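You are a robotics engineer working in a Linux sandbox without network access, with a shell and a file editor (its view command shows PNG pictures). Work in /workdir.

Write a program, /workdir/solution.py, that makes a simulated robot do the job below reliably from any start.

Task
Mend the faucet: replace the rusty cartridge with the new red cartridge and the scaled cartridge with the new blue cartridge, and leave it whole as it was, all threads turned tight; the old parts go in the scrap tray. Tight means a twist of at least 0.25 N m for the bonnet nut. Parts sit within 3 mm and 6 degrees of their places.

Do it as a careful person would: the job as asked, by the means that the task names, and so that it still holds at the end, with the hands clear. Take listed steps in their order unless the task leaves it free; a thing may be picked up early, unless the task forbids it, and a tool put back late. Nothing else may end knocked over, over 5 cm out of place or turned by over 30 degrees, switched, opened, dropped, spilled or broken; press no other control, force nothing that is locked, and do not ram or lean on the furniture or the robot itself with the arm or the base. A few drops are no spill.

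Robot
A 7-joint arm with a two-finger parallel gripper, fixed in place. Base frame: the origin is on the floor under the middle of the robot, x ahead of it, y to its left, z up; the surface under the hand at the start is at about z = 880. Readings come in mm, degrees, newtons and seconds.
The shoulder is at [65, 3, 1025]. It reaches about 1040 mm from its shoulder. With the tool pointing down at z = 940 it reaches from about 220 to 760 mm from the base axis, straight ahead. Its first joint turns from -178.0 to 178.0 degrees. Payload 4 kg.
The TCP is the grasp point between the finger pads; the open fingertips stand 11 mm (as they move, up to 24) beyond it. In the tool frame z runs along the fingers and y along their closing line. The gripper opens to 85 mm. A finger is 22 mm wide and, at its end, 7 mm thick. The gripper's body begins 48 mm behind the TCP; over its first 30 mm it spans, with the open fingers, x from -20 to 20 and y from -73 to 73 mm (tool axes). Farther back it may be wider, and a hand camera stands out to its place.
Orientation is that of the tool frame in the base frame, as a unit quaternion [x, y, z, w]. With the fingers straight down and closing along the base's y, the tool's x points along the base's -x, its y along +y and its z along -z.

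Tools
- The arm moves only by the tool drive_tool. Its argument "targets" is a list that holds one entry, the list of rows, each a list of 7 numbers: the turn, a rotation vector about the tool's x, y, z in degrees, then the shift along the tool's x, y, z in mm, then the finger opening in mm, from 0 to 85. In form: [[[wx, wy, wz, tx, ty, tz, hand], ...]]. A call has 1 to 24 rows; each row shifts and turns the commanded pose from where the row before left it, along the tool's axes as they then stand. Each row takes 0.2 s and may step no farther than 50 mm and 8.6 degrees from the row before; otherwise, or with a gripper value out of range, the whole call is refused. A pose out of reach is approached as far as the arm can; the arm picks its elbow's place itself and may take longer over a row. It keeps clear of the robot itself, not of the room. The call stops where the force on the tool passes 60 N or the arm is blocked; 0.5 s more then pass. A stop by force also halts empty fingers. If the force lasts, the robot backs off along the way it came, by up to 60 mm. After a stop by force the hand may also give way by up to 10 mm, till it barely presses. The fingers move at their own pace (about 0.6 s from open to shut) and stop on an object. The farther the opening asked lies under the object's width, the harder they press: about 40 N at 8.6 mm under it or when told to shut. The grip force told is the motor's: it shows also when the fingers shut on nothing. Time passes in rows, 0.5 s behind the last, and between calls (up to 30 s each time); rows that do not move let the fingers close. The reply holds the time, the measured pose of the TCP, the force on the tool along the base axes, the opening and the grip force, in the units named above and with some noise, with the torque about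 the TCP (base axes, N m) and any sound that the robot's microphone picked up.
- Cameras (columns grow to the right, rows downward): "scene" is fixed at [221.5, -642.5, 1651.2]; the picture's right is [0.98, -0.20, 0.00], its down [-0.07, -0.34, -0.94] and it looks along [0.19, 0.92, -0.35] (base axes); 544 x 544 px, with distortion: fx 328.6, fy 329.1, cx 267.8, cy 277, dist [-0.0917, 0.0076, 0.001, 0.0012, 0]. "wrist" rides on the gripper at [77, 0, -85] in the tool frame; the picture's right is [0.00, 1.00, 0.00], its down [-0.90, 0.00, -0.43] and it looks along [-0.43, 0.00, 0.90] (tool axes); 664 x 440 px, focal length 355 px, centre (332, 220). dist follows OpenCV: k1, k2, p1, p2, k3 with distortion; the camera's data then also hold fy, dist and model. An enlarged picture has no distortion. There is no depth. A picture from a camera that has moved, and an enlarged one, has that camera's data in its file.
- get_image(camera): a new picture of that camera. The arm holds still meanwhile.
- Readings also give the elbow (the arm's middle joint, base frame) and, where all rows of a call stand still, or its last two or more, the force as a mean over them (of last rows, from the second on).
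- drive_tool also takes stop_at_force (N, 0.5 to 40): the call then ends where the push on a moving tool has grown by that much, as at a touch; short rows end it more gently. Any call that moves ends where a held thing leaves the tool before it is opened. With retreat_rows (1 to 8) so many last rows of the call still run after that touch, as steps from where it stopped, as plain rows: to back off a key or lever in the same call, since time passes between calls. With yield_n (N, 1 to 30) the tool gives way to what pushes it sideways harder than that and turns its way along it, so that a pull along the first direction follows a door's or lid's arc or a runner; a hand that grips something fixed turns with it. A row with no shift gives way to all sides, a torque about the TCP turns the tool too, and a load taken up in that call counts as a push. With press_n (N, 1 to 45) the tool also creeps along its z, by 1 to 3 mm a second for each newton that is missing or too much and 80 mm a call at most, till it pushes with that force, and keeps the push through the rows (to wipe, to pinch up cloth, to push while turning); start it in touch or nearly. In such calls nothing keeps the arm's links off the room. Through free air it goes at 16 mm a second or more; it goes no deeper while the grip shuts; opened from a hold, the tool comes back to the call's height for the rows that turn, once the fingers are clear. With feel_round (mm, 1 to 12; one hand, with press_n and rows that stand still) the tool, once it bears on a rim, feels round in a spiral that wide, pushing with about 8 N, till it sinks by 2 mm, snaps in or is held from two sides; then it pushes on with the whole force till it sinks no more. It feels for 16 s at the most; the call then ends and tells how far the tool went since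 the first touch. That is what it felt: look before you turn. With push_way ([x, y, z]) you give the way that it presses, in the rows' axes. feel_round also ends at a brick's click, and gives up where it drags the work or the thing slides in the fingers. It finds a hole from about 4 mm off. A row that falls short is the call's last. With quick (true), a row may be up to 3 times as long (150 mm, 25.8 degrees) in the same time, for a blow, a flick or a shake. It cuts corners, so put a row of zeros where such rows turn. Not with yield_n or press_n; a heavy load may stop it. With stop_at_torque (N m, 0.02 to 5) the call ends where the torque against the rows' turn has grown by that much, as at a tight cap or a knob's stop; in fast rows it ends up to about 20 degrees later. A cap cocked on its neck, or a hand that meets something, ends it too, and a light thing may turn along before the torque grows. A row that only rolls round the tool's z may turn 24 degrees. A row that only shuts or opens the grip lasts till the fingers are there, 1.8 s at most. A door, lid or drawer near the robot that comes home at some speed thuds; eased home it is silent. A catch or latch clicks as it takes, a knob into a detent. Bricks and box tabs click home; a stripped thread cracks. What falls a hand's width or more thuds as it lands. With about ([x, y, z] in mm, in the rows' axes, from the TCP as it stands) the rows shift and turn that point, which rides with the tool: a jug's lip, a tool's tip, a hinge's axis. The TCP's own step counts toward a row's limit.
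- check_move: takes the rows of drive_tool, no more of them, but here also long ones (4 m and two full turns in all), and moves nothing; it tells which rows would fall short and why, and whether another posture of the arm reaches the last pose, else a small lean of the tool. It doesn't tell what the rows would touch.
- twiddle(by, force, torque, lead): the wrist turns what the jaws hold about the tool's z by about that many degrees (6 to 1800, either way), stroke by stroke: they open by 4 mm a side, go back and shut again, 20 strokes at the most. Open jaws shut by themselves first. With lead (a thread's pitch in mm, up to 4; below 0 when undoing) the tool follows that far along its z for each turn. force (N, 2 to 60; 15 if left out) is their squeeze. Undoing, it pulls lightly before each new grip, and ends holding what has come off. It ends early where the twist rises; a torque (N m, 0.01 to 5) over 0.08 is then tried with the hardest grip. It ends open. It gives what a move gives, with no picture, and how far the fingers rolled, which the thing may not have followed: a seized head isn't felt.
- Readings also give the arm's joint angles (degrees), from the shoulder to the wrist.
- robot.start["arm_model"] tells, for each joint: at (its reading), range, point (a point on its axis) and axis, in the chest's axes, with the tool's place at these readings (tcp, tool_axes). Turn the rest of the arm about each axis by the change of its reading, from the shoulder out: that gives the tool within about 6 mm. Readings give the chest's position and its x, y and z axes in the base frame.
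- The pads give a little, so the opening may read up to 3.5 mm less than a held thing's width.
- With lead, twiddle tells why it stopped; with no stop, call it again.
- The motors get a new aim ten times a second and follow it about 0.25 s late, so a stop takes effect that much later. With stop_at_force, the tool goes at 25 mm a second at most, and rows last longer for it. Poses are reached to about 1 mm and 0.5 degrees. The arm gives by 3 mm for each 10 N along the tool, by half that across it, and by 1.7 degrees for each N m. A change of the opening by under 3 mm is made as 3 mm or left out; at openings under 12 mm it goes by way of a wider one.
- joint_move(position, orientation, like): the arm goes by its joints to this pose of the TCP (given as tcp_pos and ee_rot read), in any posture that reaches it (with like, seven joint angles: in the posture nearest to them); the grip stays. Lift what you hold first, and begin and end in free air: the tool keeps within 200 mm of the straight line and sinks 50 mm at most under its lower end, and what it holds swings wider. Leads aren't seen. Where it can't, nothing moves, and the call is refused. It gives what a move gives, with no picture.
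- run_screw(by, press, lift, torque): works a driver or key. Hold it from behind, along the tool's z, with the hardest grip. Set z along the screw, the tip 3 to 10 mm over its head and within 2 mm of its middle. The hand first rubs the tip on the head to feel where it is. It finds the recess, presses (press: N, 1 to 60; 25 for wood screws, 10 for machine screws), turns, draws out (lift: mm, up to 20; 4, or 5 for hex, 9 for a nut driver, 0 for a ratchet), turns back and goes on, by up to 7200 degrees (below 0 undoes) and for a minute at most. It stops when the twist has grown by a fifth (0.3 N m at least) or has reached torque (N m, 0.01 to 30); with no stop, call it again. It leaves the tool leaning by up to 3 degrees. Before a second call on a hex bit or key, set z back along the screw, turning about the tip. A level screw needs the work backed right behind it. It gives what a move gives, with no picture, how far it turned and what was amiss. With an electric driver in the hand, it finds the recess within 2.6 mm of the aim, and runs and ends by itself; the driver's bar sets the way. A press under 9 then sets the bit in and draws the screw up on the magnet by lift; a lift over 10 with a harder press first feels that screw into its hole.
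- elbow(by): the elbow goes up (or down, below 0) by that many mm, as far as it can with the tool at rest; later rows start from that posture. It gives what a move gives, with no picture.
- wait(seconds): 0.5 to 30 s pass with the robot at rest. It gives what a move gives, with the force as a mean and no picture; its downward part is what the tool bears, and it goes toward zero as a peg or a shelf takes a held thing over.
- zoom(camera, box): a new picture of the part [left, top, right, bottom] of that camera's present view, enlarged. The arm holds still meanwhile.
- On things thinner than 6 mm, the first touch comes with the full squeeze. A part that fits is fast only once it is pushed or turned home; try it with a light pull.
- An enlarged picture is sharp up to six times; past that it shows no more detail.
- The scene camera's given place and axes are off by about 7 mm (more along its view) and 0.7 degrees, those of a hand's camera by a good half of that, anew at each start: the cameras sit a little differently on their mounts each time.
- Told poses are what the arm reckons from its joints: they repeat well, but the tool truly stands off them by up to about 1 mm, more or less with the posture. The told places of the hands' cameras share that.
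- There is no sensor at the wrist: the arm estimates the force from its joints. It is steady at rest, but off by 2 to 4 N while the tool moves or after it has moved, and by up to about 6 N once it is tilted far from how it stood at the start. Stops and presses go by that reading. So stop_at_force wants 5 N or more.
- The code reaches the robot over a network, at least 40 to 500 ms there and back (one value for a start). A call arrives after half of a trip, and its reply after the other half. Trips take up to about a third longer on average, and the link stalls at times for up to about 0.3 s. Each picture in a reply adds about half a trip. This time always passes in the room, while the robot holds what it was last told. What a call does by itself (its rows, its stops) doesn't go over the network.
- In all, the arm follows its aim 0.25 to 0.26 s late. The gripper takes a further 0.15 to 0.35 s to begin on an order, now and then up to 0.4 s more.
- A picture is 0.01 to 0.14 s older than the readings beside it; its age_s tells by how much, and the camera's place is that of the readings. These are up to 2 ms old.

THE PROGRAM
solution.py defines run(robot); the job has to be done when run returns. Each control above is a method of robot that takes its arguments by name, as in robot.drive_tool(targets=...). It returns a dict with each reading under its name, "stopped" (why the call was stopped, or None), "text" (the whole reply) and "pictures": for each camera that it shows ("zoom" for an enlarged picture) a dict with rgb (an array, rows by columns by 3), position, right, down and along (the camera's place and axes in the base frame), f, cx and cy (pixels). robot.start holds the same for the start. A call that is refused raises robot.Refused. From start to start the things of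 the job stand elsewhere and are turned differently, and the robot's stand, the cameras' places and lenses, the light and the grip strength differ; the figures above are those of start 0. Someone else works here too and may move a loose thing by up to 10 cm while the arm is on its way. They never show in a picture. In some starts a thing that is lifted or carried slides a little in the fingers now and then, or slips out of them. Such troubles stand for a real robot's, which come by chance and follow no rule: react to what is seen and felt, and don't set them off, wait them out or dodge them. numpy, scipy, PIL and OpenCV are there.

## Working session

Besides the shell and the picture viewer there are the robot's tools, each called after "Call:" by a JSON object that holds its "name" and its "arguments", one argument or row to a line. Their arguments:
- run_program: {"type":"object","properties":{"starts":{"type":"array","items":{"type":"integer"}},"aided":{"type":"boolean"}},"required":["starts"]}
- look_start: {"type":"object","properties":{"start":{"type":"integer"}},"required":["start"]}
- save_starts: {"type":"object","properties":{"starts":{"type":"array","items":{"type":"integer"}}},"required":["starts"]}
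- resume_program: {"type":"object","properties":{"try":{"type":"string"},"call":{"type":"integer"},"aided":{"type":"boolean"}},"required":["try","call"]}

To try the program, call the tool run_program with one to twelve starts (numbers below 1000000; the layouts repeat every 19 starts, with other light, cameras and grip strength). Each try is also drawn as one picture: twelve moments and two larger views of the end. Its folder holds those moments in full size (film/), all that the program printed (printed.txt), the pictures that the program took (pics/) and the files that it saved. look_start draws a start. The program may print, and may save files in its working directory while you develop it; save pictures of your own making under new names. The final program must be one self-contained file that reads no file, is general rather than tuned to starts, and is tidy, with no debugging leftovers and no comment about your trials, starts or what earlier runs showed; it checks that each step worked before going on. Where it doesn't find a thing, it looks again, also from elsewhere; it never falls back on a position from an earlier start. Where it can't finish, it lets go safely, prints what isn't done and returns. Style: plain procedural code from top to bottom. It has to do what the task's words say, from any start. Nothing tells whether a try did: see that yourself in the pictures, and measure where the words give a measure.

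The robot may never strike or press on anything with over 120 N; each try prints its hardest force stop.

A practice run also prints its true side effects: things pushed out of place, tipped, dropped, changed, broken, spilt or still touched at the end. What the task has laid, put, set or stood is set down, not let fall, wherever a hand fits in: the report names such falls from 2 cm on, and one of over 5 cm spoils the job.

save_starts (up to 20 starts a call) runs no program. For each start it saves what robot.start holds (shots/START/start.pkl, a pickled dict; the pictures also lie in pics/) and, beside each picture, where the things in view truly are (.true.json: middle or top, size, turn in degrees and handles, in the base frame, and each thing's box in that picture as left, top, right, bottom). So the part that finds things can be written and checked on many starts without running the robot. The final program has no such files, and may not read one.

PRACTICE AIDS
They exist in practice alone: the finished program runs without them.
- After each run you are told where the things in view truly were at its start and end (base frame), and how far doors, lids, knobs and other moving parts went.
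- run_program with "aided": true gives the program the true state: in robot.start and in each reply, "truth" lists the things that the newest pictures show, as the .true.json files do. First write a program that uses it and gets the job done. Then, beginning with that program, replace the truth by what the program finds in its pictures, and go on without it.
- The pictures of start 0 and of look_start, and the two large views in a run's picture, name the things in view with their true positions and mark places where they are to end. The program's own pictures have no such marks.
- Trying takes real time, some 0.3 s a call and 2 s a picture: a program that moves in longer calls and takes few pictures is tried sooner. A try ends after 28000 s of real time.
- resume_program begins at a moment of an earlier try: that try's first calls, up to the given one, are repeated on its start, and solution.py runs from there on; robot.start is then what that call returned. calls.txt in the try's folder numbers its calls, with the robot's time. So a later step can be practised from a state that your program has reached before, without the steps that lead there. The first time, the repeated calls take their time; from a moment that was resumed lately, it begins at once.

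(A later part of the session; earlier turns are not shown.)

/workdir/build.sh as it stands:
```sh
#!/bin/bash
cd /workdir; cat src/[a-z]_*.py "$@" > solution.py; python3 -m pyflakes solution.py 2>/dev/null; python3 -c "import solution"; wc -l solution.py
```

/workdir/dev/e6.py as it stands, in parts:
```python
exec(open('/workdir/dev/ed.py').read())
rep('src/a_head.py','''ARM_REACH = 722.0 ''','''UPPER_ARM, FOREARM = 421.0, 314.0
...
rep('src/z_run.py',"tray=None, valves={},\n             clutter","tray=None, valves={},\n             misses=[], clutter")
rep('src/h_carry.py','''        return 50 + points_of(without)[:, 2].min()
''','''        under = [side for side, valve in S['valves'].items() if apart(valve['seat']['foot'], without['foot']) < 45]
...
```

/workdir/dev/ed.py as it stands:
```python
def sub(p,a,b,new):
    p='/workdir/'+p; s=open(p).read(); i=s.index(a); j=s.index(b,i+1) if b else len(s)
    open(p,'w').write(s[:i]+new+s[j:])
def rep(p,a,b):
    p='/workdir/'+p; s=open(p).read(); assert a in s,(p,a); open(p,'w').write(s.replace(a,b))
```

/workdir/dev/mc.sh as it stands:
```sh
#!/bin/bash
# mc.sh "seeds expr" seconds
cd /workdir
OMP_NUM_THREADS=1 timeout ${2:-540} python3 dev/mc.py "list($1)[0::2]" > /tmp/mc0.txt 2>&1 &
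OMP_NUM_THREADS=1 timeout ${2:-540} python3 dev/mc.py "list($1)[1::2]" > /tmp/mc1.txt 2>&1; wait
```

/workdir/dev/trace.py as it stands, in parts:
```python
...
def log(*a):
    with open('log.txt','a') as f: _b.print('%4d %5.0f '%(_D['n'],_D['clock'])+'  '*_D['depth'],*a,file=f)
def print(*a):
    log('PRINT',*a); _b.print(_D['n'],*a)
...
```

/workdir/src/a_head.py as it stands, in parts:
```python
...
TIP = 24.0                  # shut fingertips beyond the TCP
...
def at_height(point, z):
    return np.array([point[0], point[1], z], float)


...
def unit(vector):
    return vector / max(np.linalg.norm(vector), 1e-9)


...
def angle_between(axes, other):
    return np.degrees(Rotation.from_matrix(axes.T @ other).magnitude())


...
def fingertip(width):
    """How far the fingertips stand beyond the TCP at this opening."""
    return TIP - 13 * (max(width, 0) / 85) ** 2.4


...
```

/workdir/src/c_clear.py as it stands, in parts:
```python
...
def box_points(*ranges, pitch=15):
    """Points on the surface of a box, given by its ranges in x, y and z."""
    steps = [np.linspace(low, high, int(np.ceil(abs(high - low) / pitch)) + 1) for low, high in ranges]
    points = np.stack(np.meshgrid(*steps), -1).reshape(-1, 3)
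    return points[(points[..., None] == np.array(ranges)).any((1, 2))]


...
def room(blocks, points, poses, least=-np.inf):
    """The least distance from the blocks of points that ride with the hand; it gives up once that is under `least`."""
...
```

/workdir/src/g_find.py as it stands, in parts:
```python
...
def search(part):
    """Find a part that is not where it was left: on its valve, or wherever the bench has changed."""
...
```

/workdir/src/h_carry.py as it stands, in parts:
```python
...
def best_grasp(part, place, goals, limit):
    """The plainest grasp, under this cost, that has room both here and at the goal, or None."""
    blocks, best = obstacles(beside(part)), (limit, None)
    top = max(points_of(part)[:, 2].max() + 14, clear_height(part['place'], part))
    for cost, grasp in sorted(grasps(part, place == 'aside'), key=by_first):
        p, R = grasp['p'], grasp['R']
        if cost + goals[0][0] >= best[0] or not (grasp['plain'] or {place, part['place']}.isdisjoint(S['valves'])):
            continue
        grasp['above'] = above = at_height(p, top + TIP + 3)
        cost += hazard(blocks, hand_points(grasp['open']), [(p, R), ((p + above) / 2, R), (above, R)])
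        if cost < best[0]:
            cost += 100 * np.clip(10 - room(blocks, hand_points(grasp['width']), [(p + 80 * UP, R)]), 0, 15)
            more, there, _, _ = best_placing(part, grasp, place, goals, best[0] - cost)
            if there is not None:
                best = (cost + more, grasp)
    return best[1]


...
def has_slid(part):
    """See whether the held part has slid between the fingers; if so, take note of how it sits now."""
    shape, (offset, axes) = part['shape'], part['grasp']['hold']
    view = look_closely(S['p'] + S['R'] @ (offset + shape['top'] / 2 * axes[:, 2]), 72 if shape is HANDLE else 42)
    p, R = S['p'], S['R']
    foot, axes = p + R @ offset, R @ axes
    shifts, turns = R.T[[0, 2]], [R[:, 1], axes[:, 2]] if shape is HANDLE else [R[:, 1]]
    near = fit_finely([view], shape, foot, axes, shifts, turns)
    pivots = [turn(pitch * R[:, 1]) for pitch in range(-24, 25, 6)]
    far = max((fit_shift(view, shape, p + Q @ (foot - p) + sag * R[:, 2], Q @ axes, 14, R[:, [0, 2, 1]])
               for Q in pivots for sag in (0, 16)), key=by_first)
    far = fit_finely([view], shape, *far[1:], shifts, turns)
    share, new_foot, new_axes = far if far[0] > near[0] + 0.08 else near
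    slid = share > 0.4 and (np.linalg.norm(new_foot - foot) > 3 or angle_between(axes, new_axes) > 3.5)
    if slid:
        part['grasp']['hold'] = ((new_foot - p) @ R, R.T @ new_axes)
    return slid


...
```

Call:
{"name": "run_program", "arguments": {
  "starts": [24,26,8,10,12,14,15,19],
  "aided": true
}}

```text
start 24: the program ran to its end; ended at 1088 s after 676 calls; force stops 0; side effects: none; picture: runs/044_start24/film.png
truly, at the start (base frame, mm): red cartridge middle [657.0, 308.0, 915.0], turned -166.0 degrees; blue cartridge middle [263.0, 155.0, 915.0], turned 108.0 degrees; bonnet nut middle [582.0, 225.0, 970.0], turned -180.0 degrees; hot lever handle middle [603.0, 225.0, 1009.0], turned -180.0 degrees; bonnet nut middle [378.0, 225.0, 970.0], turned -180.0 degrees; cold lever handle middle [357.0, 225.0, 1009.0], turned -180.0 degrees; faucet scrap top [725.0, 156.0, 884.0], turned -179.0 degrees; copper pipe piece middle [427.0, -50.0, 887.0], turned 94.0 degrees; copper pipe piece middle [358.0, -70.0, 887.0], turned 83.0 degrees; tool battery middle [595.0, -75.0, 910.0], turned -17.0 degrees; tool battery middle [720.0, -100.0, 910.0], turned 9.0 degrees; faucet stand middle [480.0, 240.0, 985.0], turned -180.0 degrees
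truly, at the end (base frame, mm): blue cartridge middle [263.0, 155.0, 915.0], turned 108.0 degrees; bonnet nut middle [582.0, 225.0, 970.0], turned -164.0 degrees; hot lever handle middle [603.0, 224.0, 1010.0], turned 179.0 degrees; bonnet nut middle [378.0, 225.0, 970.0], turned 180.0 degrees; cold lever handle middle [357.0, 225.0, 1009.0], turned 180.0 degrees; rusty cartridge middle [710.0, 121.0, 919.0], turned 160.0 degrees; faucet scrap top [725.0, 156.0, 884.0], turned -179.0 degrees; faucet stand middle [480.0, 240.0, 985.0], turned 180.0 degrees; scrap tray middle [725.0, 156.0, 895.0], turned -179.0 degrees; copper coupling middle [796.0, 25.0, 896.0], turned 25.0 degrees; tool battery middle [595.0, -75.0, 910.0], turned -17.0 degrees; drain drawer middle [604.0, 226.0, 761.0], slid to 0.0 (shut 0.0, open 344.0); copper pipe piece middle [427.0, -50.0, 887.0], turned 94.0 degrees; tool battery middle [720.0, -100.0, 910.0], turned 9.0 degrees; thread tape spool middle [897.0, 11.0, 888.0], turned 63.0 degrees; copper pipe piece middle [358.0, -70.0, 887.0], turned 83.0 degrees
truly, parts that move: drain drawer slides from 0 (shut) to 344 (open) mm: 0 at the start, 0 to 0 on the way, 0 at the end; tape drawer slides from 0 (shut) to 344 (open) mm: 0 at the start, 0 to 0 on the way, 0 at the end
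119 Trying again: dropped hot handle.
264 Trying again: dropped rusty cartridge.
345 Trying again: dropped red cartridge.
488 Trying again: dropped hot bonnet nut.
675 Not finished: side done.

start 26: the program ran to its end; ended at 1575 s after 816 calls; force stops 0; side effects: copper piece was pushed out of place; faucet old0 was dropped, not set down; picture: runs/044_start26/film.png
truly, at the start (base frame, mm): red cartridge middle [244.0, 300.0, 915.0], turned -147.0 degrees; blue cartridge middle [371.0, 146.0, 915.0], turned 45.0 degrees; bonnet nut middle [532.0, 275.0, 970.0], turned -180.0 degrees; hot lever handle middle [553.0, 275.0, 1009.0], turned -180.0 degrees; bonnet nut middle [328.0, 275.0, 970.0], turned -180.0 degrees; cold lever handle middle [307.0, 275.0, 1009.0], turned -180.0 degrees; faucet scrap top [647.0, 190.0, 884.0], turned -176.0 degrees; tool battery middle [545.0, -25.0, 910.0], turned -17.0 degrees; copper pipe piece middle [377.0, 0.0, 887.0], turned 94.0 degrees; copper pipe piece middle [308.0, -20.0, 887.0], turned 83.0 degrees; tool battery middle [670.0, -50.0, 910.0], turned 9.0 degrees; copper coupling middle [746.0, 75.0, 896.0], turned 25.0 degrees; faucet stand middle [430.0, 290.0, 985.0], turned -180.0 degrees; scrap tray middle [647.0, 190.0, 895.0], turned -176.0 degrees; thirty amp fuse middle [791.0, -42.0, 887.0], turned 32.0 degrees
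truly, at the end (base frame, mm): red cartridge middle [244.0, 300.0, 915.0], turned -147.0 degrees; blue cartridge middle [334.0, 207.0, 896.0], turned -128.0 degrees; bonnet nut middle [423.0, 118.0, 893.0], turned 46.0 degrees; hot lever handle middle [529.0, 153.0, 894.0], turned 149.0 degrees; bonnet nut middle [328.0, 275.0, 970.0], turned -180.0 degrees; cold lever handle middle [307.0, 275.0, 1009.0], turned -180.0 degrees; rusty cartridge middle [312.0, 41.0, 915.0], turned -92.0 degrees; faucet scrap top [333.0, 28.0, 899.0], turned 27.0 degrees; scrap tray middle [333.0, 28.0, 910.0], turned 27.0 degrees; copper pipe piece middle [300.0, -30.0, 887.0], turned 89.0 degrees; copper pipe piece middle [341.0, -12.0, 887.0], turned 106.0 degrees; faucet stand middle [430.0, 291.0, 985.0], turned -180.0 degrees; tool battery middle [554.0, -29.0, 910.0], turned -22.0 degrees; tool battery middle [670.0, -50.0, 910.0], turned 9.0 degrees
truly, parts that move: drain drawer slides from 0 (shut) to 344 (open) mm: 0 at the start, 0 to 0 on the way, 0 at the end; tape drawer slides from 0 (shut) to 344 (open) mm: 0 at the start, 0 to 0 on the way, 0 at the end
234 Trying again: dropped rusty cartridge.
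277 Trying again: the hand was held up on its way.
278 Trying again: the hand was held up on its way.
282 Trying again: the rusty cartridge slipped out of the fingers.
444 Trying again: the rusty cartridge met something on its way down.
456 Trying again: the rusty cartridge met something on its way down.
469 Trying again: the rusty cartridge met something on its way down.
482 Trying again: the rusty cartridge met something on its way down.
524 Trying again: the rusty cartridge has moved.
566 Trying again: the rusty cartridge did not come along.
583 Trying again: the fingers met something on their way round the rusty cartridge.
600 Trying again: the fingers met something on their way round the rusty cartridge.
615 Trying again: the fingers met something on their way round the rusty cartridge.
632 Trying again: the fingers met something on their way round the rusty cartridge.
652 Trying again: the fingers met something on their way round the rusty cartridge.
673 Trying again: the rusty cartridge slipped out of the fingers.
764 Trying again: the rusty cartridge met something on its way down.
775 Trying again: the rusty cartridge met something on its way down.
815 Not finished: the rusty cartridge could not be brought to its place.

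start 8: the program ran to its end; ended at 1231 s after 767 calls; force stops 0; side effects: none; picture: runs/044_start8/film.png
truly, at the start (base frame, mm): red cartridge middle [443.0, 28.0, 915.0], turned -89.0 degrees; blue cartridge middle [378.0, 19.0, 915.0], turned -116.0 degrees; bonnet nut middle [582.0, 125.0, 970.0], turned -180.0 degrees; hot lever handle middle [603.0, 125.0, 1009.0], turned 180.0 degrees; bonnet nut middle [378.0, 125.0, 970.0], turned -180.0 degrees; cold lever handle middle [357.0, 125.0, 1009.0], turned 180.0 degrees; rusty cartridge middle [582.0, 125.0, 979.0], turned -180.0 degrees; faucet scrap top [726.0, 108.0, 884.0], turned 157.0 degrees; faucet stand middle [480.0, 140.0, 985.0], turned 180.0 degrees
truly, at the end (base frame, mm): blue cartridge middle [378.0, 19.0, 915.0], turned -116.0 degrees; bonnet nut middle [582.0, 125.0, 970.0], turned -143.0 degrees; hot lever handle middle [603.0, 125.0, 1009.0], turned 180.0 degrees; bonnet nut middle [378.0, 125.0, 970.0], turned -180.0 degrees; cold lever handle middle [357.0, 125.0, 1009.0], turned 180.0 degrees; rusty cartridge middle [699.0, 77.0, 919.0], turned -180.0 degrees; faucet scrap top [726.0, 108.0, 884.0], turned 157.0 degrees; faucet stand middle [480.0, 140.0, 985.0], turned 180.0 degrees; scrap tray middle [726.0, 108.0, 895.0], turned 157.0 degrees; copper coupling middle [796.0, -75.0, 896.0], turned 25.0 degrees; tool battery middle [595.0, -176.0, 910.0], turned -17.0 degrees; copper pipe piece middle [427.0, -150.0, 887.0], turned 94.0 degrees; tool battery middle [720.0, -200.0, 910.0], turned 9.0 degrees; thread tape spool middle [897.0, -89.0, 888.0], turned 63.0 degrees; copper pipe piece middle [358.0, -170.0, 887.0], turned 83.0 degrees
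truly, parts that move: drain drawer slides from 0 (shut) to 344 (open) mm: 0 at the start, 0 to 0 on the way, 0 at the end
105 Trying again: dropped hot handle.
292 Trying again: dropped rusty cartridge.
371 Trying again: the red cartridge has slid in the fingers.
552 Trying again: the hot handle has slid in the fingers.
589 Trying again: the hot handle has slid in the fingers.
625 Trying again: the hot handle has slid in the fingers.
656 Trying again: the hot handle has slid in the fingers.
697 Trying again: the hot handle has slid in the fingers.
766 Not finished: side done.

start 10: the program ran to its end; ended at 1079 s after 589 calls; force stops 0; side effects: none; picture: runs/044_start10/film.png
truly, at the start (base frame, mm): red cartridge middle [450.0, 42.0, 915.0], turned 140.0 degrees; blue cartridge middle [319.0, -24.0, 915.0], turned 23.0 degrees; bonnet nut middle [535.0, -217.0, 970.0], turned 135.0 degrees; hot lever handle middle [550.0, -232.0, 1009.0], turned 135.0 degrees; bonnet nut middle [391.0, -73.0, 970.0], turned 135.0 degrees; cold lever handle middle [376.0, -58.0, 1009.0], turned 135.0 degrees; faucet scrap top [663.0, -306.0, 884.0], turned 114.0 degrees; faucet stand middle [474.0, -134.0, 985.0], turned 135.0 degrees; copper pipe piece middle [231.0, -302.0, 887.0], turned 49.0 degrees
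truly, at the end (base frame, mm): blue cartridge middle [319.0, -24.0, 915.0], turned 23.0 degrees; bonnet nut middle [535.0, -217.0, 970.0], turned 139.0 degrees; hot lever handle middle [550.0, -232.0, 1009.0], turned 134.0 degrees; bonnet nut middle [391.0, -73.0, 970.0], turned 135.0 degrees; cold lever handle middle [376.0, -58.0, 1009.0], turned 135.0 degrees; rusty cartridge middle [623.0, -303.0, 919.0], turned 140.0 degrees; faucet scrap top [664.0, -306.0, 884.0], turned 114.0 degrees; faucet stand middle [474.0, -134.0, 985.0], turned 135.0 degrees; scrap tray middle [664.0, -306.0, 895.0], turned 114.0 degrees; tool battery middle [333.0, -438.0, 910.0], turned -62.0 degrees; copper pipe piece middle [231.0, -302.0, 887.0], turned 49.0 degrees; copper coupling middle [546.0, -509.0, 896.0], turned -20.0 degrees; tool battery middle [403.0, -544.0, 910.0], turned -36.0 degrees; copper pipe piece middle [168.0, -267.0, 887.0], turned 38.0 degrees
truly, parts that move: drain drawer slides from 0 (shut) to 344 (open) mm: 0 at the start, 0 to 0 on the way, 0 at the end; tape drawer slides from 0 (shut) to 344 (open) mm: 0 at the start, 0 to 0 on the way, 0 at the end
120 Trying again: dropped hot handle.
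362 Trying again: the hot bonnet nut has moved.
365 Trying again: the hot bonnet nut has moved.
411 Trying again: dropped hot bonnet nut.
588 Not finished: side done.

start 12: the program ran to its end; ended at 949 s after 640 calls; force stops 0; side effects: none; picture: runs/044_start12/film.png
truly, at the start (base frame, mm): red cartridge middle [209.0, 356.0, 915.0], turned 159.0 degrees; blue cartridge middle [291.0, 161.0, 915.0], turned 176.0 degrees; bonnet nut middle [532.0, 275.0, 970.0], turned -180.0 degrees; hot lever handle middle [553.0, 275.0, 1009.0], turned -180.0 degrees; bonnet nut middle [328.0, 275.0, 970.0], turned -180.0 degrees; cold lever handle middle [307.0, 275.0, 1009.0], turned -180.0 degrees; scaled cartridge middle [328.0, 275.0, 979.0], turned -180.0 degrees; faucet scrap top [646.0, 278.0, 884.0], turned -179.0 degrees; faucet stand middle [430.0, 290.0, 985.0], turned -180.0 degrees
truly, at the end (base frame, mm): red cartridge middle [209.0, 356.0, 915.0], turned 159.0 degrees; bonnet nut middle [532.0, 275.0, 970.0], turned -180.0 degrees; hot lever handle middle [553.0, 275.0, 1009.0], turned -180.0 degrees; bonnet nut middle [328.0, 275.0, 970.0], turned 163.0 degrees; cold lever handle middle [307.0, 275.0, 1010.0], turned -180.0 degrees; scaled cartridge middle [647.0, 244.0, 919.0], turned -160.0 degrees; faucet stand middle [430.0, 290.0, 985.0], turned -180.0 degrees; copper pipe piece middle [377.0, 0.0, 887.0], turned 94.0 degrees; copper pipe piece middle [308.0, -20.0, 887.0], turned 83.0 degrees; scrap tray middle [646.0, 278.0, 895.0], turned -179.0 degrees; tool battery middle [545.0, -25.0, 910.0], turned -17.0 degrees
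truly, parts that move: drain drawer slides from 0 (shut) to 344 (open) mm: 0 at the start, 0 to 0 on the way, 0 at the end; tape drawer slides from 0 (shut) to 344 (open) mm: 0 at the start, 0 to 0 on the way, 0 at the end
112 Trying again: dropped cold handle.
330 Trying again: dropped cold bonnet nut.
497 Trying again: dropped cold handle.
639 Not finished: side done.

start 14: the program ran to its end; ended at 1238 s after 592 calls; force stops 0; side effects: faucet old0 on the floor; faucet old0 was dropped, not set down; picture: runs/044_start14/film.png
truly, at the start (base frame, mm): red cartridge middle [263.0, 40.0, 915.0], turned -134.0 degrees; blue cartridge middle [184.0, 298.0, 915.0], turned -22.0 degrees; bonnet nut middle [532.0, 175.0, 970.0], turned -180.0 degrees; hot lever handle middle [553.0, 175.0, 1009.0], turned -180.0 degrees; bonnet nut middle [328.0, 175.0, 970.0], turned -180.0 degrees; cold lever handle middle [307.0, 175.0, 1009.0], turned -180.0 degrees; faucet scrap top [654.0, 165.0, 884.0], turned 177.0 degrees; faucet stand middle [430.0, 190.0, 985.0], turned -180.0 degrees; scrap tray middle [654.0, 165.0, 895.0], turned 177.0 degrees; copper pipe piece middle [377.0, -100.0, 887.0], turned 94.0 degrees; drain drawer middle [554.0, 176.0, 761.0], slid to 0.0 (shut 0.0, open 344.0)
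truly, at the end (base frame, mm): red cartridge middle [263.0, 40.0, 915.0], turned -134.0 degrees; blue cartridge middle [184.0, 298.0, 915.0], turned -22.0 degrees; bonnet nut middle [450.0, 55.0, 893.0], turned -174.0 degrees; hot lever handle middle [550.0, 50.0, 894.0], turned 165.0 degrees; bonnet nut middle [328.0, 175.0, 970.0], turned -180.0 degrees; cold lever handle middle [307.0, 175.0, 1009.0], turned -180.0 degrees; scaled cartridge middle [328.0, 175.0, 979.0], turned -180.0 degrees; faucet scrap top [656.0, 165.0, 884.0], turned 176.0 degrees; faucet stand middle [430.0, 190.0, 985.0], turned -180.0 degrees; scrap tray middle [656.0, 165.0, 895.0], turned 176.0 degrees; drain drawer middle [554.0, 176.0, 761.0], slid to 0.0 (shut 0.0, open 344.0); copper pipe piece middle [377.0, -100.0, 887.0], turned 94.0 degrees
truly, parts that move: drain drawer slides from 0 (shut) to 344 (open) mm: 0 at the start, 0 to 0 on the way, 0 at the end; tape drawer slides from 0 (shut) to 344 (open) mm: 0 at the start, 0 to 0 on the way, 0 at the end
232 Trying again: dropped rusty cartridge.
320 Trying again: the rusty cartridge is not to be seen.
407 Trying again: the rusty cartridge is not to be seen.
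488 Trying again: there is no clear way for the hand.
574 Trying again: the rusty cartridge is not to be seen.
CRASH *a,**k)
           ~^^^^^^^^
  File "solution.py", line 1211, in search
    if identify(part, spot):
       ~~~~~~~~^^^^^^^^^^^^
  File "solution.py", line 1893, in identify
    if _cnt[0]>35: raise RuntimeError('dev limit')
                   ^^^^^^^^^^^^^^^^^^^^^^^^^^^^^^^
RuntimeError: dev limit

start 15: the program ran to its end; ended at 975 s after 693 calls; force stops 0; side effects: none; picture: runs/044_start15/film.png
truly, at the start (base frame, mm): red cartridge middle [299.0, 259.0, 915.0], turned -52.0 degrees; blue cartridge middle [234.0, 266.0, 915.0], turned 85.0 degrees; bonnet nut middle [582.0, 175.0, 970.0], turned -180.0 degrees; hot lever handle middle [603.0, 175.0, 1009.0], turned 180.0 degrees; bonnet nut middle [378.0, 175.0, 970.0], turned -180.0 degrees; cold lever handle middle [357.0, 175.0, 1009.0], turned 180.0 degrees; rusty cartridge middle [582.0, 175.0, 979.0], turned -180.0 degrees; faucet scrap top [701.0, 166.0, 884.0], turned 173.0 degrees; copper pipe piece middle [358.0, -120.0, 887.0], turned 83.0 degrees; copper pipe piece middle [427.0, -100.0, 887.0], turned 94.0 degrees; tool battery middle [595.0, -125.0, 910.0], turned -17.0 degrees; faucet stand middle [480.0, 190.0, 985.0], turned 180.0 degrees
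truly, at the end (base frame, mm): blue cartridge middle [234.0, 266.0, 915.0], turned 85.0 degrees; bonnet nut middle [582.0, 175.0, 970.0], turned -167.0 degrees; hot lever handle middle [603.0, 175.0, 1010.0], turned 180.0 degrees; bonnet nut middle [378.0, 175.0, 970.0], turned -180.0 degrees; cold lever handle middle [357.0, 175.0, 1009.0], turned 180.0 degrees; rusty cartridge middle [678.0, 133.0, 919.0], turned 180.0 degrees; faucet scrap top [701.0, 166.0, 884.0], turned 173.0 degrees; faucet stand middle [480.0, 190.0, 985.0], turned 180.0 degrees; scrap tray middle [701.0, 166.0, 895.0], turned 173.0 degrees; drain drawer middle [604.0, 176.0, 761.0], slid to 0.0 (shut 0.0, open 344.0); tool battery middle [595.0, -125.0, 910.0], turned -17.0 degrees; copper pipe piece middle [427.0, -100.0, 887.0], turned 94.0 degrees; tool battery middle [720.0, -150.0, 910.0], turned 9.0 degrees; copper pipe piece middle [358.0, -120.0, 887.0], turned 83.0 degrees
truly, parts that move: drain drawer slides from 0 (shut) to 344 (open) mm: 0 at the start, 0 to 0 on the way, 0 at the end; tape drawer slides from 0 (shut) to 344 (open) mm: 0 at the start, 0 to 0 on the way, 0 at the end
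288 Trying again: dropped red cartridge.
402 Trying again: the red cartridge slipped out of the fingers.
692 Not finished: side done.

start 19: the program ran to its end; ended at 1215 s after 728 calls; force stops 0; side effects: none; picture: runs/044_start19/film.png
truly, at the start (base frame, mm): red cartridge middle [368.0, 52.0, 915.0], turned 35.0 degrees; blue cartridge middle [291.0, 80.0, 915.0], turned 96.0 degrees; bonnet nut middle [532.0, 175.0, 970.0], turned -180.0 degrees; hot lever handle middle [553.0, 175.0, 1009.0], turned 180.0 degrees; bonnet nut middle [328.0, 175.0, 970.0], turned -180.0 degrees; cold lever handle middle [307.0, 175.0, 1009.0], turned 180.0 degrees; faucet scrap top [717.0, 168.0, 884.0], turned -172.0 degrees; faucet stand middle [430.0, 190.0, 985.0], turned 180.0 degrees; scrap tray middle [717.0, 168.0, 895.0], turned -172.0 degrees; copper pipe piece middle [377.0, -100.0, 887.0], turned 94.0 degrees; tool battery middle [545.0, -125.0, 910.0], turned -17.0 degrees; copper coupling middle [746.0, -25.0, 896.0], turned 25.0 degrees; copper pipe piece middle [308.0, -120.0, 887.0], turned 83.0 degrees
truly, at the end (base frame, mm): blue cartridge middle [291.0, 80.0, 915.0], turned 96.0 degrees; bonnet nut middle [532.0, 175.0, 970.0], turned -174.0 degrees; hot lever handle middle [553.0, 175.0, 1009.0], turned 180.0 degrees; bonnet nut middle [329.0, 175.0, 970.0], turned 180.0 degrees; cold lever handle middle [307.0, 175.0, 1009.0], turned 180.0 degrees; rusty cartridge middle [706.0, 133.0, 919.0], turned 160.0 degrees; faucet stand middle [430.0, 190.0, 985.0], turned 180.0 degrees; scrap tray middle [716.0, 168.0, 895.0], turned -172.0 degrees; tool battery middle [545.0, -125.0, 910.0], turned -17.0 degrees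; copper pipe piece middle [377.0, -100.0, 887.0], turned 94.0 degrees; copper coupling middle [746.0, -25.0, 896.0], turned 25.0 degrees; tool battery middle [670.0, -150.0, 910.0], turned 9.0 degrees; copper pipe piece middle [308.0, -120.0, 887.0], turned 83.0 degrees
truly, parts that move: drain drawer slides from 0 (shut) to 344 (open) mm: 0 at the start, 0 to 0 on the way, 0 at the end
111 Trying again: dropped hot handle.
222 Trying again: the hot handle did not come along.
392 Trying again: dropped rusty cartridge.
591 Trying again: dropped hot handle.
727 Not finished: side done.
```

```bash
cd /workdir && sed -n '/DROPPED/,$p' runs/044_start26/log.txt | grep -vE "multi|inhand|collar_col" | sed -E 's/ +/ /g; s/\(\{\} \{\} \{\}\) \{\} \[[^]]*\] \[[^]]*\]//' | cut -c1-230 | head -60
```

```text
 233 414 DROPPED rusty cartridge [ 580.6 213.8 1050.5] 0
 234 416 !! travel Trouble('dropped rusty cartridge')
 234 416 !! put_down Trouble('dropped rusty cartridge')
 234 416 PRINT Trying again: dropped rusty cartridge.
 234 416 search rusty cartridge
 237 422 travel [ 600.38 345.11 1096.9 ] ax29.7/15.1 -> None err 0.9 j [29. 37. -8. 48. 5. 81. -5.] drift -2 
 240 426 travel [ 650.79 143.4 1096.3 ] ax14.9/0.1 -> None err 1.1 j [ 13. 47. -4. 26. 2. 107. 0.] drift -1 
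 243 431 travel [ 461.88 142.72 1096.45] ax14.9/0.5 -> None err 0.4 j [15. 16. -6. 78. 1. 86. -6.] drift -1 
 245 434 travel [ 279.01 151.47 1096.35] ax30.0/0.5 -> None err 0.7 j [ 20. -6. -13. 102. -1. 84. -2.] drift 2 
 248 439 travel [ 266.82 388.93 1096.46] ax59.9/0.3 -> None err 0.6 j [ 43. 20. -29. 75. 10. 87. -11.] drift -8 
 250 443 travel [ 452.92 383.42 1095.8 ] ax44.7/0.6 -> None err 0.7 j [ 35. 36. -22. 48. 12. 98. -6.] drift -7 
 251 443 changed_spots rusty cartridge -> ((0.637911 [574.45 135.24 897.85]) (0.28962028 [534.45 210.24 897.85]) (0.12131648 [429.45 265.24 955.85])) 0.64[574. 135. 898.] 0.29[534. 210. 898.] 0.12[429. 265. 956.] 
 253 450 travel [ 574.15 84.36 1017.15] ax-90.0/0.0 -> None err 0.7 j [ 14. 30. 8. 71. -4. 79. -96.] drift 3 
 255 452 travel [ 569.33 83.06 1016.47] ax-60.5/15.0 -> None err 0.6 j [ 9. 20. 1. 90. -2. 55. -67.] drift 1 
 257 457 travel [ 538.26 99.48 1017.15] ax-135.0/0.0 -> None err 0.5 j [ 23. 26. 18. 79. -8. 76. -140.] drift 7 
 258 457 fit_anyhow  -> (0.54 [576.6 180.19 891.33] ax-94.9/80.2) mid [579.42 146.31 897.19] z [ 0.08 -0.98 0.17] x [-0.01 -0.17 -0.99] cpu5.8
 258 457 identify rusty cartridge [574.45 135.24 897.85] -> True astray T[580.0, 146.0, 896.0] yaw160.0 tilt80 z[872.0, 921.0] cpu6.0
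 258 457 bench_goals rusty cartridge False
 259 465 travel [ 444.25 96.62 1106.22] ax-135.0/0.0 -> None err 0.7 j [ 28. 11. 18. 83. -3. 86. -145.] drift 4 
 260 465 bench_goals -> [2976] 
 260 465 best_grasp rusty cartridge bench [2976] 5000 -> None None 
 260 465 bench_goals rusty cartridge True
 260 465 travel [ 444.25 96.62 1106.22] ax-135.0/0.0 -> None err 0.8 j [ 28. 11. 18. 83. -3. 86. -145.] drift 4 
 261 465 bench_goals -> [480] 
 261 465 best_grasp rusty cartridge aside [480] inf -> {} p [589.19 126.04 911.01] z [ 0.12 -0.17 -0.98] yaw -55 w 34.2/51 lay True 
 261 465 pick_up rusty cartridge {}
 263 472 travel [589.19 126.04 952.92] ax-55.2/12.0 -> None err 0.8 j [ 22. 33. 3. 79. 11. 65. -79.] drift 1 
 267 479 feel_to [589.19 126.04 911.01] ax-55.2/12.0 -> True at [589.3 126.5 911. ] F [-0.8 -1.5 1.5] 
 272 490 draw_off rusty cartridge
 273 491 feel_to [591.9 126.1 919.4] ax-56.6/12.3 -> True at [591.6 124.9 917.1] F [ 4.7 -0.2 -5.7] 
 273 491 draw_off -> True 
 274 494 pick_up -> {} 
 274 494 put_down rusty cartridge aside [480]
 277 499 !! travel Trouble('the hand was held up on its way')
 277 499 !! put_down Trouble('the hand was held up on its way')
 277 499 PRINT Trying again: the hand was held up on its way.
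 277 499 bench_goals rusty cartridge True
 278 500 !! travel Trouble('the hand was held up on its way')
 278 500 !! bench_goals Trouble('the hand was held up on its way')
 278 500 PRINT Trying again: the hand was held up on its way.
 278 500 bench_goals rusty cartridge True
 280 504 travel [ 444.25 96.62 1106.22] ax-135.0/0.0 -> None err 0.5 j [ 26. 11. 15. 83. -2. 86. -146.] drift 3 
 281 504 bench_goals -> [192] 
 281 504 put_down rusty cartridge aside [192]
 282 511 !! travel Trouble('the rusty cartridge slipped out of the fingers')
 282 511 !! put_down Trouble('the rusty cartridge slipped out of the fingers')
 282 511 PRINT Trying again: the rusty cartridge slipped out of the fingers.
 282 511 search rusty cartridge
 285 518 travel [ 600.38 345.11 1096.9 ] ax29.7/15.1 -> None err 0.7 j [ 28. 36. -12. 49. 8. 80. -6.] drift -4 
 288 522 travel [ 650.79 143.4 1096.3 ] ax14.9/0.1 -> None err 1.1 j [ 12. 48. -7. 24. 5. 109. -0.] drift -1 
 291 526 travel [ 461.88 142.72 1096.45] ax14.9/0.5 -> None err 1.1 j [ 11. 17. -12. 78. 4. 87. -8.] drift -3 
 294 531 travel [ 279.01 151.47 1096.35] ax30.0/0.5 -> None err 1.1 j [ 14. -5. -18. 102. -2. 84. -1.] drift 3 
 297 536 travel [ 266.82 388.93 1096.46] ax59.9/0.3 -> None err 1.0 j [ 40. 21. -34. 75. 12. 88. -13.] drift -10 
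 301 544 travel [ 452.92 383.42 1095.8 ] ax44.7/0.6 -> None err 0.6 j [40. 35. -9. 48. 5. 98. -3.] drift -3 
 302 544 changed_spots rusty cartridge -> [8] 1.14[349. 70. 898.] 1.13[719. 90. 898.] 1.12[464. 105. 898.] 1.09[464. 50. 898.] 0.75[589. -30. 898.] 0.67[524. -35. 898.] 0.33[549. 135. 898.] 0.32[534. 210. 898.] 
 304 550 travel [ 513.67 118.11 1017.15] ax15.0/0.0 -> None err 1.1 j [14. 23. -1. 82. 1. 74. 0.] drift -0 
 306 554 travel [ 428.69 141.42 1017.15] ax135.0/0.0 -> None err 0.8 j [ 0. 16. -27. 96. 8. 70. 106.] drift -7 
 309 563 travel [ 450.99 56.18 1017.15] ax-105.0/0.0 -> None err 0.7 j [ 19. 14. 14. 96. -4. 71. -109.] drift 4 
 310 563 fit_anyhow  -> (0.13 [479.22 92.08 941.11] ax-128.6/23.9) mid [484.84 104.88 909.56] z [ 0.16 0.37 -0.91] x [-0.57 -0.72 -0.39] cpu5.2
 310 563 identify rusty cartridge [464.45 105.24 897.85] -> False lost - cpu5.4
```

```bash
cd /workdir && grep -E "has_slid|inhand|PRINT|best_grasp" runs/044_start8/log.txt | sed -E 's/ +/ /g' | cut -c1-230 | tail -50
```

```text
 410 684 has_slid red cartridge -> False hold [-0.62 0. 61.85] pitch 0.2 | p [ 581.69 125.36 1046.16] ax15.4/0.4 T[582.0, 125.0, 1019.0] yaw-180.0 tilt0 z[984.0, 1054.0] 
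 427 710 best_grasp hot bonnet nut hot [24] inf -> {} p [520.01 5.18 904.45] z [-0. 0. -1.] yaw -120 w 42.8/60 lay False 
 446 734 inhand 0.67 [-0.92 0. 2.22] 0.3
 446 734 inhand 0.67 [-0.9 0. 2.19] 0.3
 446 734 has_slid hot bonnet nut -> False hold [-0.51 0. 24.75] pitch -0.1 | p [ 581.43 125.01 1051.72] ax-104.6/0.8 T[581.0, 125.0, 1040.0] yaw-132.0 tilt1 z[1027.0, 1053.0] 
 537 906 best_grasp hot handle hot ((0 [581.23 125.63 994.95] 0.18)) inf -> {} p [652.02 -31.41 905.95] z [-0. 0. -1.] yaw -36 w 28.3/45 lay False 
 552 931 inhand 0.59 [-2.27 -0.23 3.9 ] 1.7
 552 931 inhand 0.58 [-2.22 -0.24 3.86] 1.7
 552 931 has_slid hot handle -> True hold [-2.2 -0.23 30.65] pitch -1.4 | p [ 581. 125.37 1053.96] ax164.1/0.1 T[602.0, 126.0, 1041.0] yaw-180.0 tilt0 z[1027.0, 1055.0] 
 552 931 PRINT Trying again: the hot handle has slid in the fingers.
 560 941 inhand 0.66 [-0.05 0.15 -0.15] 0.9
 560 941 inhand 0.66 [-0.05 0.15 -0.15] 0.9
 560 941 has_slid hot handle -> False hold [-2.2 -0.23 30.65] pitch -1.4 | p [660.95 -21.78 924.28] ax87.6/1.3 T[666.0, -43.0, 912.0] yaw104.0 tilt1 z[897.0, 927.0] 
 573 958 best_grasp hot handle hot ((0 [581.23 125.63 994.95] 0.18)) inf -> {} p [661.02 -22.03 905.95] z [-0. -0. -1.] yaw -77 w 28.3/45 lay False 
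 589 980 inhand 0.53 [-2.82 0.04 3.85] 0.2
 589 980 inhand 0.52 [-3.4 0.03 4.17] 0.6
 589 980 has_slid hot handle -> True hold [-2.42 0.04 30. ] pitch -0.3 | p [ 581.1 125.66 1053.23] ax-0.7/0.6 T[603.0, 125.0, 1041.0] yaw179.0 tilt0 z[1027.0, 1055.0] 
 589 980 PRINT Trying again: the hot handle has slid in the fingers.
 597 991 inhand 0.60 [ 0.21 -0.1 -0.75] 1.0
 597 991 inhand 0.60 [ 0.21 -0.1 -0.75] 1.0
 597 991 has_slid hot handle -> False hold [-2.42 0.04 30. ] pitch -0.3 | p [659.92 -21.69 923.57] ax103.7/0.5 T[655.0, 0.0, 912.0] yaw-76.0 tilt0 z[897.0, 926.0] 
 609 1006 best_grasp hot handle hot ((0 [581.19 124.34 994.95] -0.18)) inf -> {} p [659.28 -21.95 905.95] z [ 0. 0. -1.] yaw 104 w 28.3/45 lay False 
 625 1029 inhand 0.54 [-2.59 -0.03 3.76] 0.3
 625 1029 inhand 0.54 [-2.64 -0.03 3.83] 0.3
 625 1029 has_slid hot handle -> True hold [-2.22 -0.03 29.91] pitch -0.6 | p [ 580.63 124.32 1052.1 ] ax0.2/0.4 T[603.0, 125.0, 1040.0] yaw-179.0 tilt0 z[1026.0, 1054.0] 
 625 1029 PRINT Trying again: the hot handle has slid in the fingers.
 631 1037 inhand 0.68 [-0.22 0.23 -0.55] 1.7
 631 1037 inhand 0.68 [-0.22 0.23 -0.55] 1.7
 631 1037 has_slid hot handle -> False hold [-2.22 -0.03 29.91] pitch -0.6 | p [658.49 -23.18 923.75] ax105.4/0.8 T[652.0, -2.0, 911.0] yaw-74.0 tilt1 z[897.0, 926.0] 
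 643 1053 best_grasp hot handle hot ((0 [581.19 124.34 994.95] -0.18)) inf -> {} p [658.89 -24.04 905.95] z [ 0. 0. -1.] yaw 105 w 28.3/45 lay False 
 656 1072 inhand 0.53 [-1.38 0.21 2.79] 1.0
 656 1072 inhand 0.53 [-1.33 0.21 2.75] 1.0
 656 1072 has_slid hot handle -> True hold [-1.22 0.21 28.64] pitch -0.4 | p [ 580.83 124.35 1052.41] ax0.3/0.4 T[603.0, 124.0, 1041.0] yaw-180.0 tilt0 z[1026.0, 1055.0] 
 656 1072 PRINT Trying again: the hot handle has slid in the fingers.
 664 1083 inhand 0.68 [-1.34 -0.24 0.66] 2.1
 664 1083 inhand 0.68 [-1.29 -0.23 0.66] 2.1
 664 1083 has_slid hot handle -> False hold [-1.22 0.21 28.64] pitch -0.4 | p [659.18 -24.16 922.98] ax104.7/0.6 T[653.0, -3.0, 911.0] yaw-75.0 tilt1 z[896.0, 925.0] 
 679 1102 best_grasp hot handle hot ((0 [581.19 124.34 994.95] -0.18)) inf -> {} p [658.91 -25.18 905.95] z [ 0. 0. -1.] yaw 104 w 28.3/45 lay False 
 697 1128 inhand 0.55 [-2.27 0.13 3.61] 0.7
 697 1128 inhand 0.55 [-2.27 0.13 3.6 ] 0.7
 697 1128 has_slid hot handle -> True hold [-2.16 0.13 29.86] pitch -0.6 | p [ 581.2 125.02 1052.46] ax-0.3/0.2 T[603.0, 125.0, 1041.0] yaw-180.0 tilt0 z[1026.0, 1055.0] 
 697 1128 PRINT Trying again: the hot handle has slid in the fingers.
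 704 1138 inhand 0.68 [-0.31 -0.11 -0.34] 1.5
 704 1138 inhand 0.68 [-0.31 -0.11 -0.34] 1.5
 704 1138 has_slid hot handle -> False hold [-2.16 0.13 29.86] pitch -0.6 | p [658.65 -23.57 923.64] ax104.3/0.4 T[653.0, -2.0, 912.0] yaw-75.0 tilt0 z[897.0, 926.0] 
 715 1152 best_grasp hot handle hot ((0 [581.19 124.34 994.95] -0.18)) inf -> {} p [658.76 -24.45 905.95] z [ 0. 0. -1.] yaw 105 w 28.3/45 lay False 
 733 1177 inhand 0.50 [-0.89 0.19 2.65] 1.1
 733 1177 inhand 0.54 [-1.95 -0.25 3.9 ] 1.1
 733 1177 has_slid hot handle -> False hold [ 0.12 0. 26.35] pitch -0.0 | p [ 580.76 123.97 1052.71] ax-0.5/0.3 T[603.0, 124.0, 1040.0] yaw180.0 tilt0 z[1026.0, 1055.0] 
 766 1230 PRINT Not finished: side done.
```

```bash
cd /workdir && cat > dev/ih.py <<'E'
import re,glob,numpy as np,sys
rows=[]
for f in sorted(glob.glob('runs/03[4-9]_*/log.txt')+glob.glob('runs/0[4-9]*/log.txt')):
    L=open(f).read().split('\n')
    for i,l in enumerate(L):
        if 'has_slid' in l and 'inhand' in L[i-1] and 'inhand' in L[i-2]:
            g=lambda s:[float(x) for x in re.findall(r'-?\d+\.?\d*',s.split('inhand')[1])]
            n,fa=g(L[i-2]),g(L[i-1]); b=fa if fa[0]>n[0]+0.08 else n
            m=re.search(r'has_slid (.*) -> (\w+) hold \[([^\]]*)\] pitch (\S+) \| p \[([^\]]*)\] ax\S+/(\S+) T\[[^\]]*\] yaw\S+ tilt(\d+) z\[([\d.]+)',l)
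            if not m: continue
            d=np.array(b[1:4]); kind=m.group(1).split()[-1]; hold=np.array(m.group(3).split(),float); p=np.array(m.group(5).split(),float)
            h0=hold-d if m.group(2)=='True' else hold
            top={'handle':28.5,'nut':26,'cartridge':69}[kind]
            s=np.array([-77,0,85+h0[2]-top*0.8]); s/=np.linalg.norm(s); al=d@s; pe=d@np.array([s[2],0,-s[0]])
            rows.append((f[5:16],l.split()[0],kind,m.group(2),b[0],al,pe,b[4],float(m.group(6)),p[2]-float(m.group(8))-h0[2],int(m.group(7)),d))
for kind in ('handle','nut','cartridge'):
    A=np.array([r[4:11] for r in rows if r[2]==kind and r[3]=='False' and r[8]<5])
    print(kind,len(A),'share along perp ang lean truedz tilt'); print(np.percentile(A,[0,2,50,98,100],axis=0).round(1))
for r in rows:
    if r[3]=='True' or (r[8]<5 and (r[9]>2.5 or r[10]>3)): print(*r[:4],'sh %.2f al %.1f pe %.1f ang %.1f lean %.0f | true dz %.1f tilt %d'%r[4:11],r[11])
E
python3 dev/ih.py
```

```text
handle 71 share along perp ang lean truedz tilt
[[ 0.4 -2.6 -1.6  0.1  0.1 -3.4  0. ]
 [ 0.5 -1.4 -1.3  0.2  0.1 -3.3  0. ]
 [ 0.6  0.5 -0.   0.8  0.3 -0.1  0. ]
 [ 0.7  2.6  0.7  2.2  1.3 15.1 55.4]
 [ 0.7  2.7  1.1  2.8  2.1 23.9 92. ]]
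nut 102 share along perp ang lean truedz tilt
[[ 0.5 -2.5 -1.4  0.   0.  -2.1  0. ]
 [ 0.6 -2.4 -1.1  0.   0.1 -0.8  0. ]
 [ 0.8 -1.1 -0.3  0.3  0.3  0.3  0. ]
 [ 0.8  0.9  0.5  2.4  0.8 27.4 90. ]
 [ 0.9  2.9  1.5  2.8  2.9 30.3 91. ]]
cartridge 81 share along perp ang lean truedz tilt
[[  0.1 -12.3 -44.1   0.    0.   -2.4   0. ]
 [  0.3  -2.  -15.5   0.    0.1  -1.9   0. ]
 [  0.6  -0.4  -0.5   0.4   0.3   0.1   0. ]
 [  0.7   2.    0.3  11.9   0.7  11.4   1. ]
 [  0.8  22.7   0.6  30.1   0.8  40.8  83. ]]
034_start0/ 457 handle True sh 0.60 al 2.6 pe -2.3 ang 5.8 lean 0 | true dz 4.0 tilt 4 [-3.48 -0.2   0.43]
034_start9/ 195 nut False sh 0.65 al 0.9 pe 1.5 ang 0.6 lean 0 | true dz 4.0 tilt 0 [ 0.58 -0.    1.69]
035_start1/ 319 nut False sh 0.62 al 0.6 pe 0.4 ang 1.7 lean 2 | true dz 27.6 tilt 91 [-0.22 -0.    0.66]
035_start18 514 cartridge True sh 0.61 al 0.3 pe -0.1 ang 4.4 lean 16 | true dz 12.2 tilt 90 [-0.3  -0.    0.05]
035_start18 670 cartridge True sh 0.54 al 8.8 pe -2.2 ang 2.7 lean 56 | true dz 24.1 tilt 0 [-8.    0.    4.24]
035_start18 902 handle False sh 0.45 al -2.6 pe -0.3 ang 0.6 lean 2 | true dz 23.9 tilt 92 [ 1.68 -0.02 -2.04]
035_start18 1007 handle False sh 0.51 al -0.7 pe 0.3 ang 1.6 lean 1 | true dz 23.7 tilt 91 [ 0.79 -0.02 -0.22]
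035_start2/ 189 handle True sh 0.41 al 1.6 pe -1.8 ang 10.0 lean 42 | true dz 25.0 tilt 88 [-2.35  0.02 -0.39]
035_start2/ 310 handle True sh 0.43 al 2.1 pe -0.3 ang 4.6 lean 1 | true dz 24.7 tilt 89 [-1.72  0.01  1.19]
035_start2/ 352 handle True sh 0.48 al -5.1 pe -1.5 ang 4.1 lean 2 | true dz 23.9 tilt 92 [ 2.71  0.05 -4.58]
035_start2/ 393 handle True sh 0.44 al 1.3 pe -0.7 ang 5.0 lean 53 | true dz 9.4 tilt 1 [-1.39  0.09  0.43]
036_start18 297 cartridge True sh 0.41 al -2.0 pe 3.0 ang 7.7 lean 12 | true dz 19.4 tilt 1 [3.6  0.   0.27]
036_start18 315 cartridge True sh 0.63 al 15.7 pe 7.5 ang 7.5 lean 21 | true dz 19.6 tilt 7 [-3.88  0.   16.97]
036_start5/ 421 nut True sh 0.58 al -5.3 pe -1.2 ang 1.2 lean 42 | true dz 31.0 tilt 90 [ 3.29  0.   -4.29]
036_start6/ 447 nut True sh 0.62 al 4.9 pe 1.0 ang 1.6 lean 0 | true dz 28.7 tilt 90 [-3.1  -0.    3.96]
036_start6/ 484 nut False sh 0.53 al -0.5 pe -0.1 ang 2.8 lean 1 | true dz 27.4 tilt 90 [ 0.31 -0.   -0.44]
036_start6/ 535 nut False sh 0.50 al 0.7 pe -0.0 ang 0.8 lean 3 | true dz 30.3 tilt 87 [-0.54  0.    0.43]
036_start6/ 572 nut False sh 0.59 al 0.5 pe -0.2 ang 2.4 lean 0 | true dz 27.0 tilt 90 [-0.5  0.   0.2]
036_start6/ 682 nut False sh 0.62 al -0.1 pe 0.2 ang 2.6 lean 0 | true dz 26.9 tilt 90 [0.23 0.   0.12]
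037_start24 235 cartridge True sh 0.68 al 15.0 pe 11.7 ang 0.2 lean 1 | true dz 18.2 tilt 0 [-0.74  0.   19.01]
037_start24 554 nut True sh 0.74 al 2.4 pe 2.6 ang 0.4 lean 1 | true dz 5.0 tilt 1 [ 0.36 -0.    3.56]
037_start24 803 handle True sh 0.53 al 9.3 pe 1.6 ang 6.5 lean 1 | true dz 29.8 tilt 179 [-6.92  0.01  6.38]
037_start24 841 handle True sh 0.50 al 9.0 pe 2.6 ang 9.7 lean 0 | true dz 33.0 tilt 176 [-6.15 -0.03  7.06]
037_start24 881 handle True sh 0.52 al 4.9 pe 2.0 ang 8.6 lean 1 | true dz 31.9 tilt 177 [-2.98  0.02  4.34]
037_start24 919 handle True sh 0.44 al 7.7 pe 1.0 ang 8.9 lean 1 | true dz 33.6 tilt 175 [-5.87 -0.03  5.11]
037_start24 956 handle True sh 0.57 al 1.3 pe 1.8 ang 8.2 lean 0 | true dz 29.4 tilt 179 [-0.08  0.03  2.22]
037_start24 991 handle True sh 0.51 al 7.1 pe 2.3 ang 7.0 lean 0 | true dz 32.0 tilt 177 [-4.64  0.    5.83]
037_start24 1025 handle True sh 0.45 al 8.1 pe 1.4 ang 12.0 lean 0 | true dz 35.7 tilt 173 [-5.96 -0.08  5.66]
037_start24 1067 handle True sh 0.45 al -4.4 pe 1.0 ang 15.4 lean 0 | true dz 29.4 tilt 176 [ 4.2  -0.61 -1.7 ]
037_start24 1109 handle True sh 0.43 al 8.8 pe 1.8 ang 9.4 lean 0 | true dz 34.1 tilt 174 [-6.33 -0.03  6.31]
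037_start24 1143 handle True sh 0.55 al 5.5 pe 1.7 ang 9.6 lean 1 | true dz 31.0 tilt 177 [-3.69  0.03  4.38]
037_start24 1184 handle True sh 0.46 al 5.5 pe 2.3 ang 12.7 lean 0 | true dz 33.5 tilt 175 [-3.36 -0.    4.96]
037_start25 764 handle True sh 0.62 al 13.0 pe 2.2 ang 11.0 lean 0 | true dz 22.1 tilt 11 [-6.84  0.13 11.33]
037_start33 577 cartridge True sh 0.68 al 13.9 pe 11.2 ang 0.6 lean 0 | true dz 19.2 tilt 0 [-0.39  0.   17.79]
038_start26 711 cartridge True sh 0.53 al 4.5 pe -0.1 ang 1.1 lean 44 | true dz 13.7 tilt 0 [-3.17 -0.    3.18]
039_start24 1005 handle True sh 0.49 al 0.5 pe 0.5 ang 3.6 lean 41 | true dz 3.6 tilt 2 [-0.03 -0.1   0.72]
044_start12 576 handle True sh 0.77 al 1.8 pe 0.4 ang 4.6 lean 54 | true dz 6.2 tilt 1 [-1.03 -0.2   1.58]
044_start15 136 handle True sh 0.55 al 23.9 pe -9.6 ang 6.4 lean 12 | true dz 14.7 tilt 3 [-22.98  -0.17  11.61]
044_start26 513 cartridge False sh 0.12 al 22.7 pe -44.1 ang 28.2 lean 0 | true dz 40.8 tilt 83 [-48.33  -0.   -11.05]
044_start26 730 cartridge True sh 0.57 al -3.5 pe 0.9 ang 6.6 lean 35 | true dz 7.3 tilt 7 [ 2.95 -0.   -2.07]
044_start26 805 cartridge False sh 0.12 al -12.3 pe -36.4 ang 30.1 lean 1 | true dz 25.8 tilt 0 [-20.    -0.   -32.82]
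044_start8/ 186 handle True sh 0.48 al 4.0 pe 0.7 ang 4.9 lean 43 | true dz 1.8 tilt 1 [-2.26 -0.26  3.36]
044_start8/ 371 cartridge True sh 0.67 al 3.3 pe 0.7 ang 0.4 lean 0 | true dz -0.2 tilt 1 [-1.57 -0.    2.96]
044_start8/ 552 handle True sh 0.59 al 4.4 pe 0.8 ang 1.7 lean 0 | true dz 0.2 tilt 0 [-2.27 -0.23  3.9 ]
044_start8/ 589 handle True sh 0.53 al 4.8 pe 0.4 ang 0.2 lean 1 | true dz 0.1 tilt 0 [-2.82  0.04  3.85]
044_start8/ 625 handle True sh 0.54 al 4.5 pe 0.5 ang 0.3 lean 0 | true dz -0.1 tilt 0 [-2.59 -0.03  3.76]
044_start8/ 656 handle True sh 0.53 al 3.0 pe 0.8 ang 1.0 lean 0 | true dz 0.6 tilt 0 [-1.38  0.21  2.79]
044_start8/ 697 handle True sh 0.55 al 4.2 pe 0.7 ang 0.7 lean 0 | true dz 0.2 tilt 0 [-2.27  0.13  3.61]
```

```bash
cd /workdir && cat > /tmp/e.py <<'E'
exec(open('dev/ed.py').read())
rep('src/h_carry.py','''    slid = share > 0.4 and (np.linalg.norm(new_foot - foot) > 3 or angle_between(axes, new_axes) > 3.5)
''','''    shift, depthwise = new_foot - foot, unit(foot + 0.8 * shape['top'] * axes[:, 2] - view['p'])
    shift -= 0.7 * (shift @ depthwise) * depthwise      # one picture tells depth poorly
    slid = share > 0.4 and (np.linalg.norm(shift) > 2.3 or angle_between(axes, new_axes) > 3.5)
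''')
rep('src/h_carry.py','''        grasp['above'] = above = at_height(p, top + TIP + 3)
''','''        tip, half = fingertip(grasp['width']), grasp['open'] / 2
        if room(blocks, box_points((-11, 11), (-half, half), (tip, tip), pitch=4), [(p, R)]) < 0:
            continue        # something else would come between the fingers
        grasp['above'] = above = at_height(p, top + TIP + 3)
''')
E
python3 /tmp/e.py; ./build.sh; bash dev/mc.sh "range(0,160)" 560; cat /tmp/mc?.txt | wc -l; cat /tmp/mc?.txt | grep -vE " ok " ; cat /tmp/mc?.txt | grep " ok " | awk '{n=gsub(/(up|lay|skew)\(/,"&"); c[n]++} END{for(k in c) print k,c[k]}'
```

```text
1771 solution.py
160
97 18 hot bonnet nut tilt180 along 247 front 31 dir -52 r 756 FAIL none none cpu4
1 49
2 88
3 22
```

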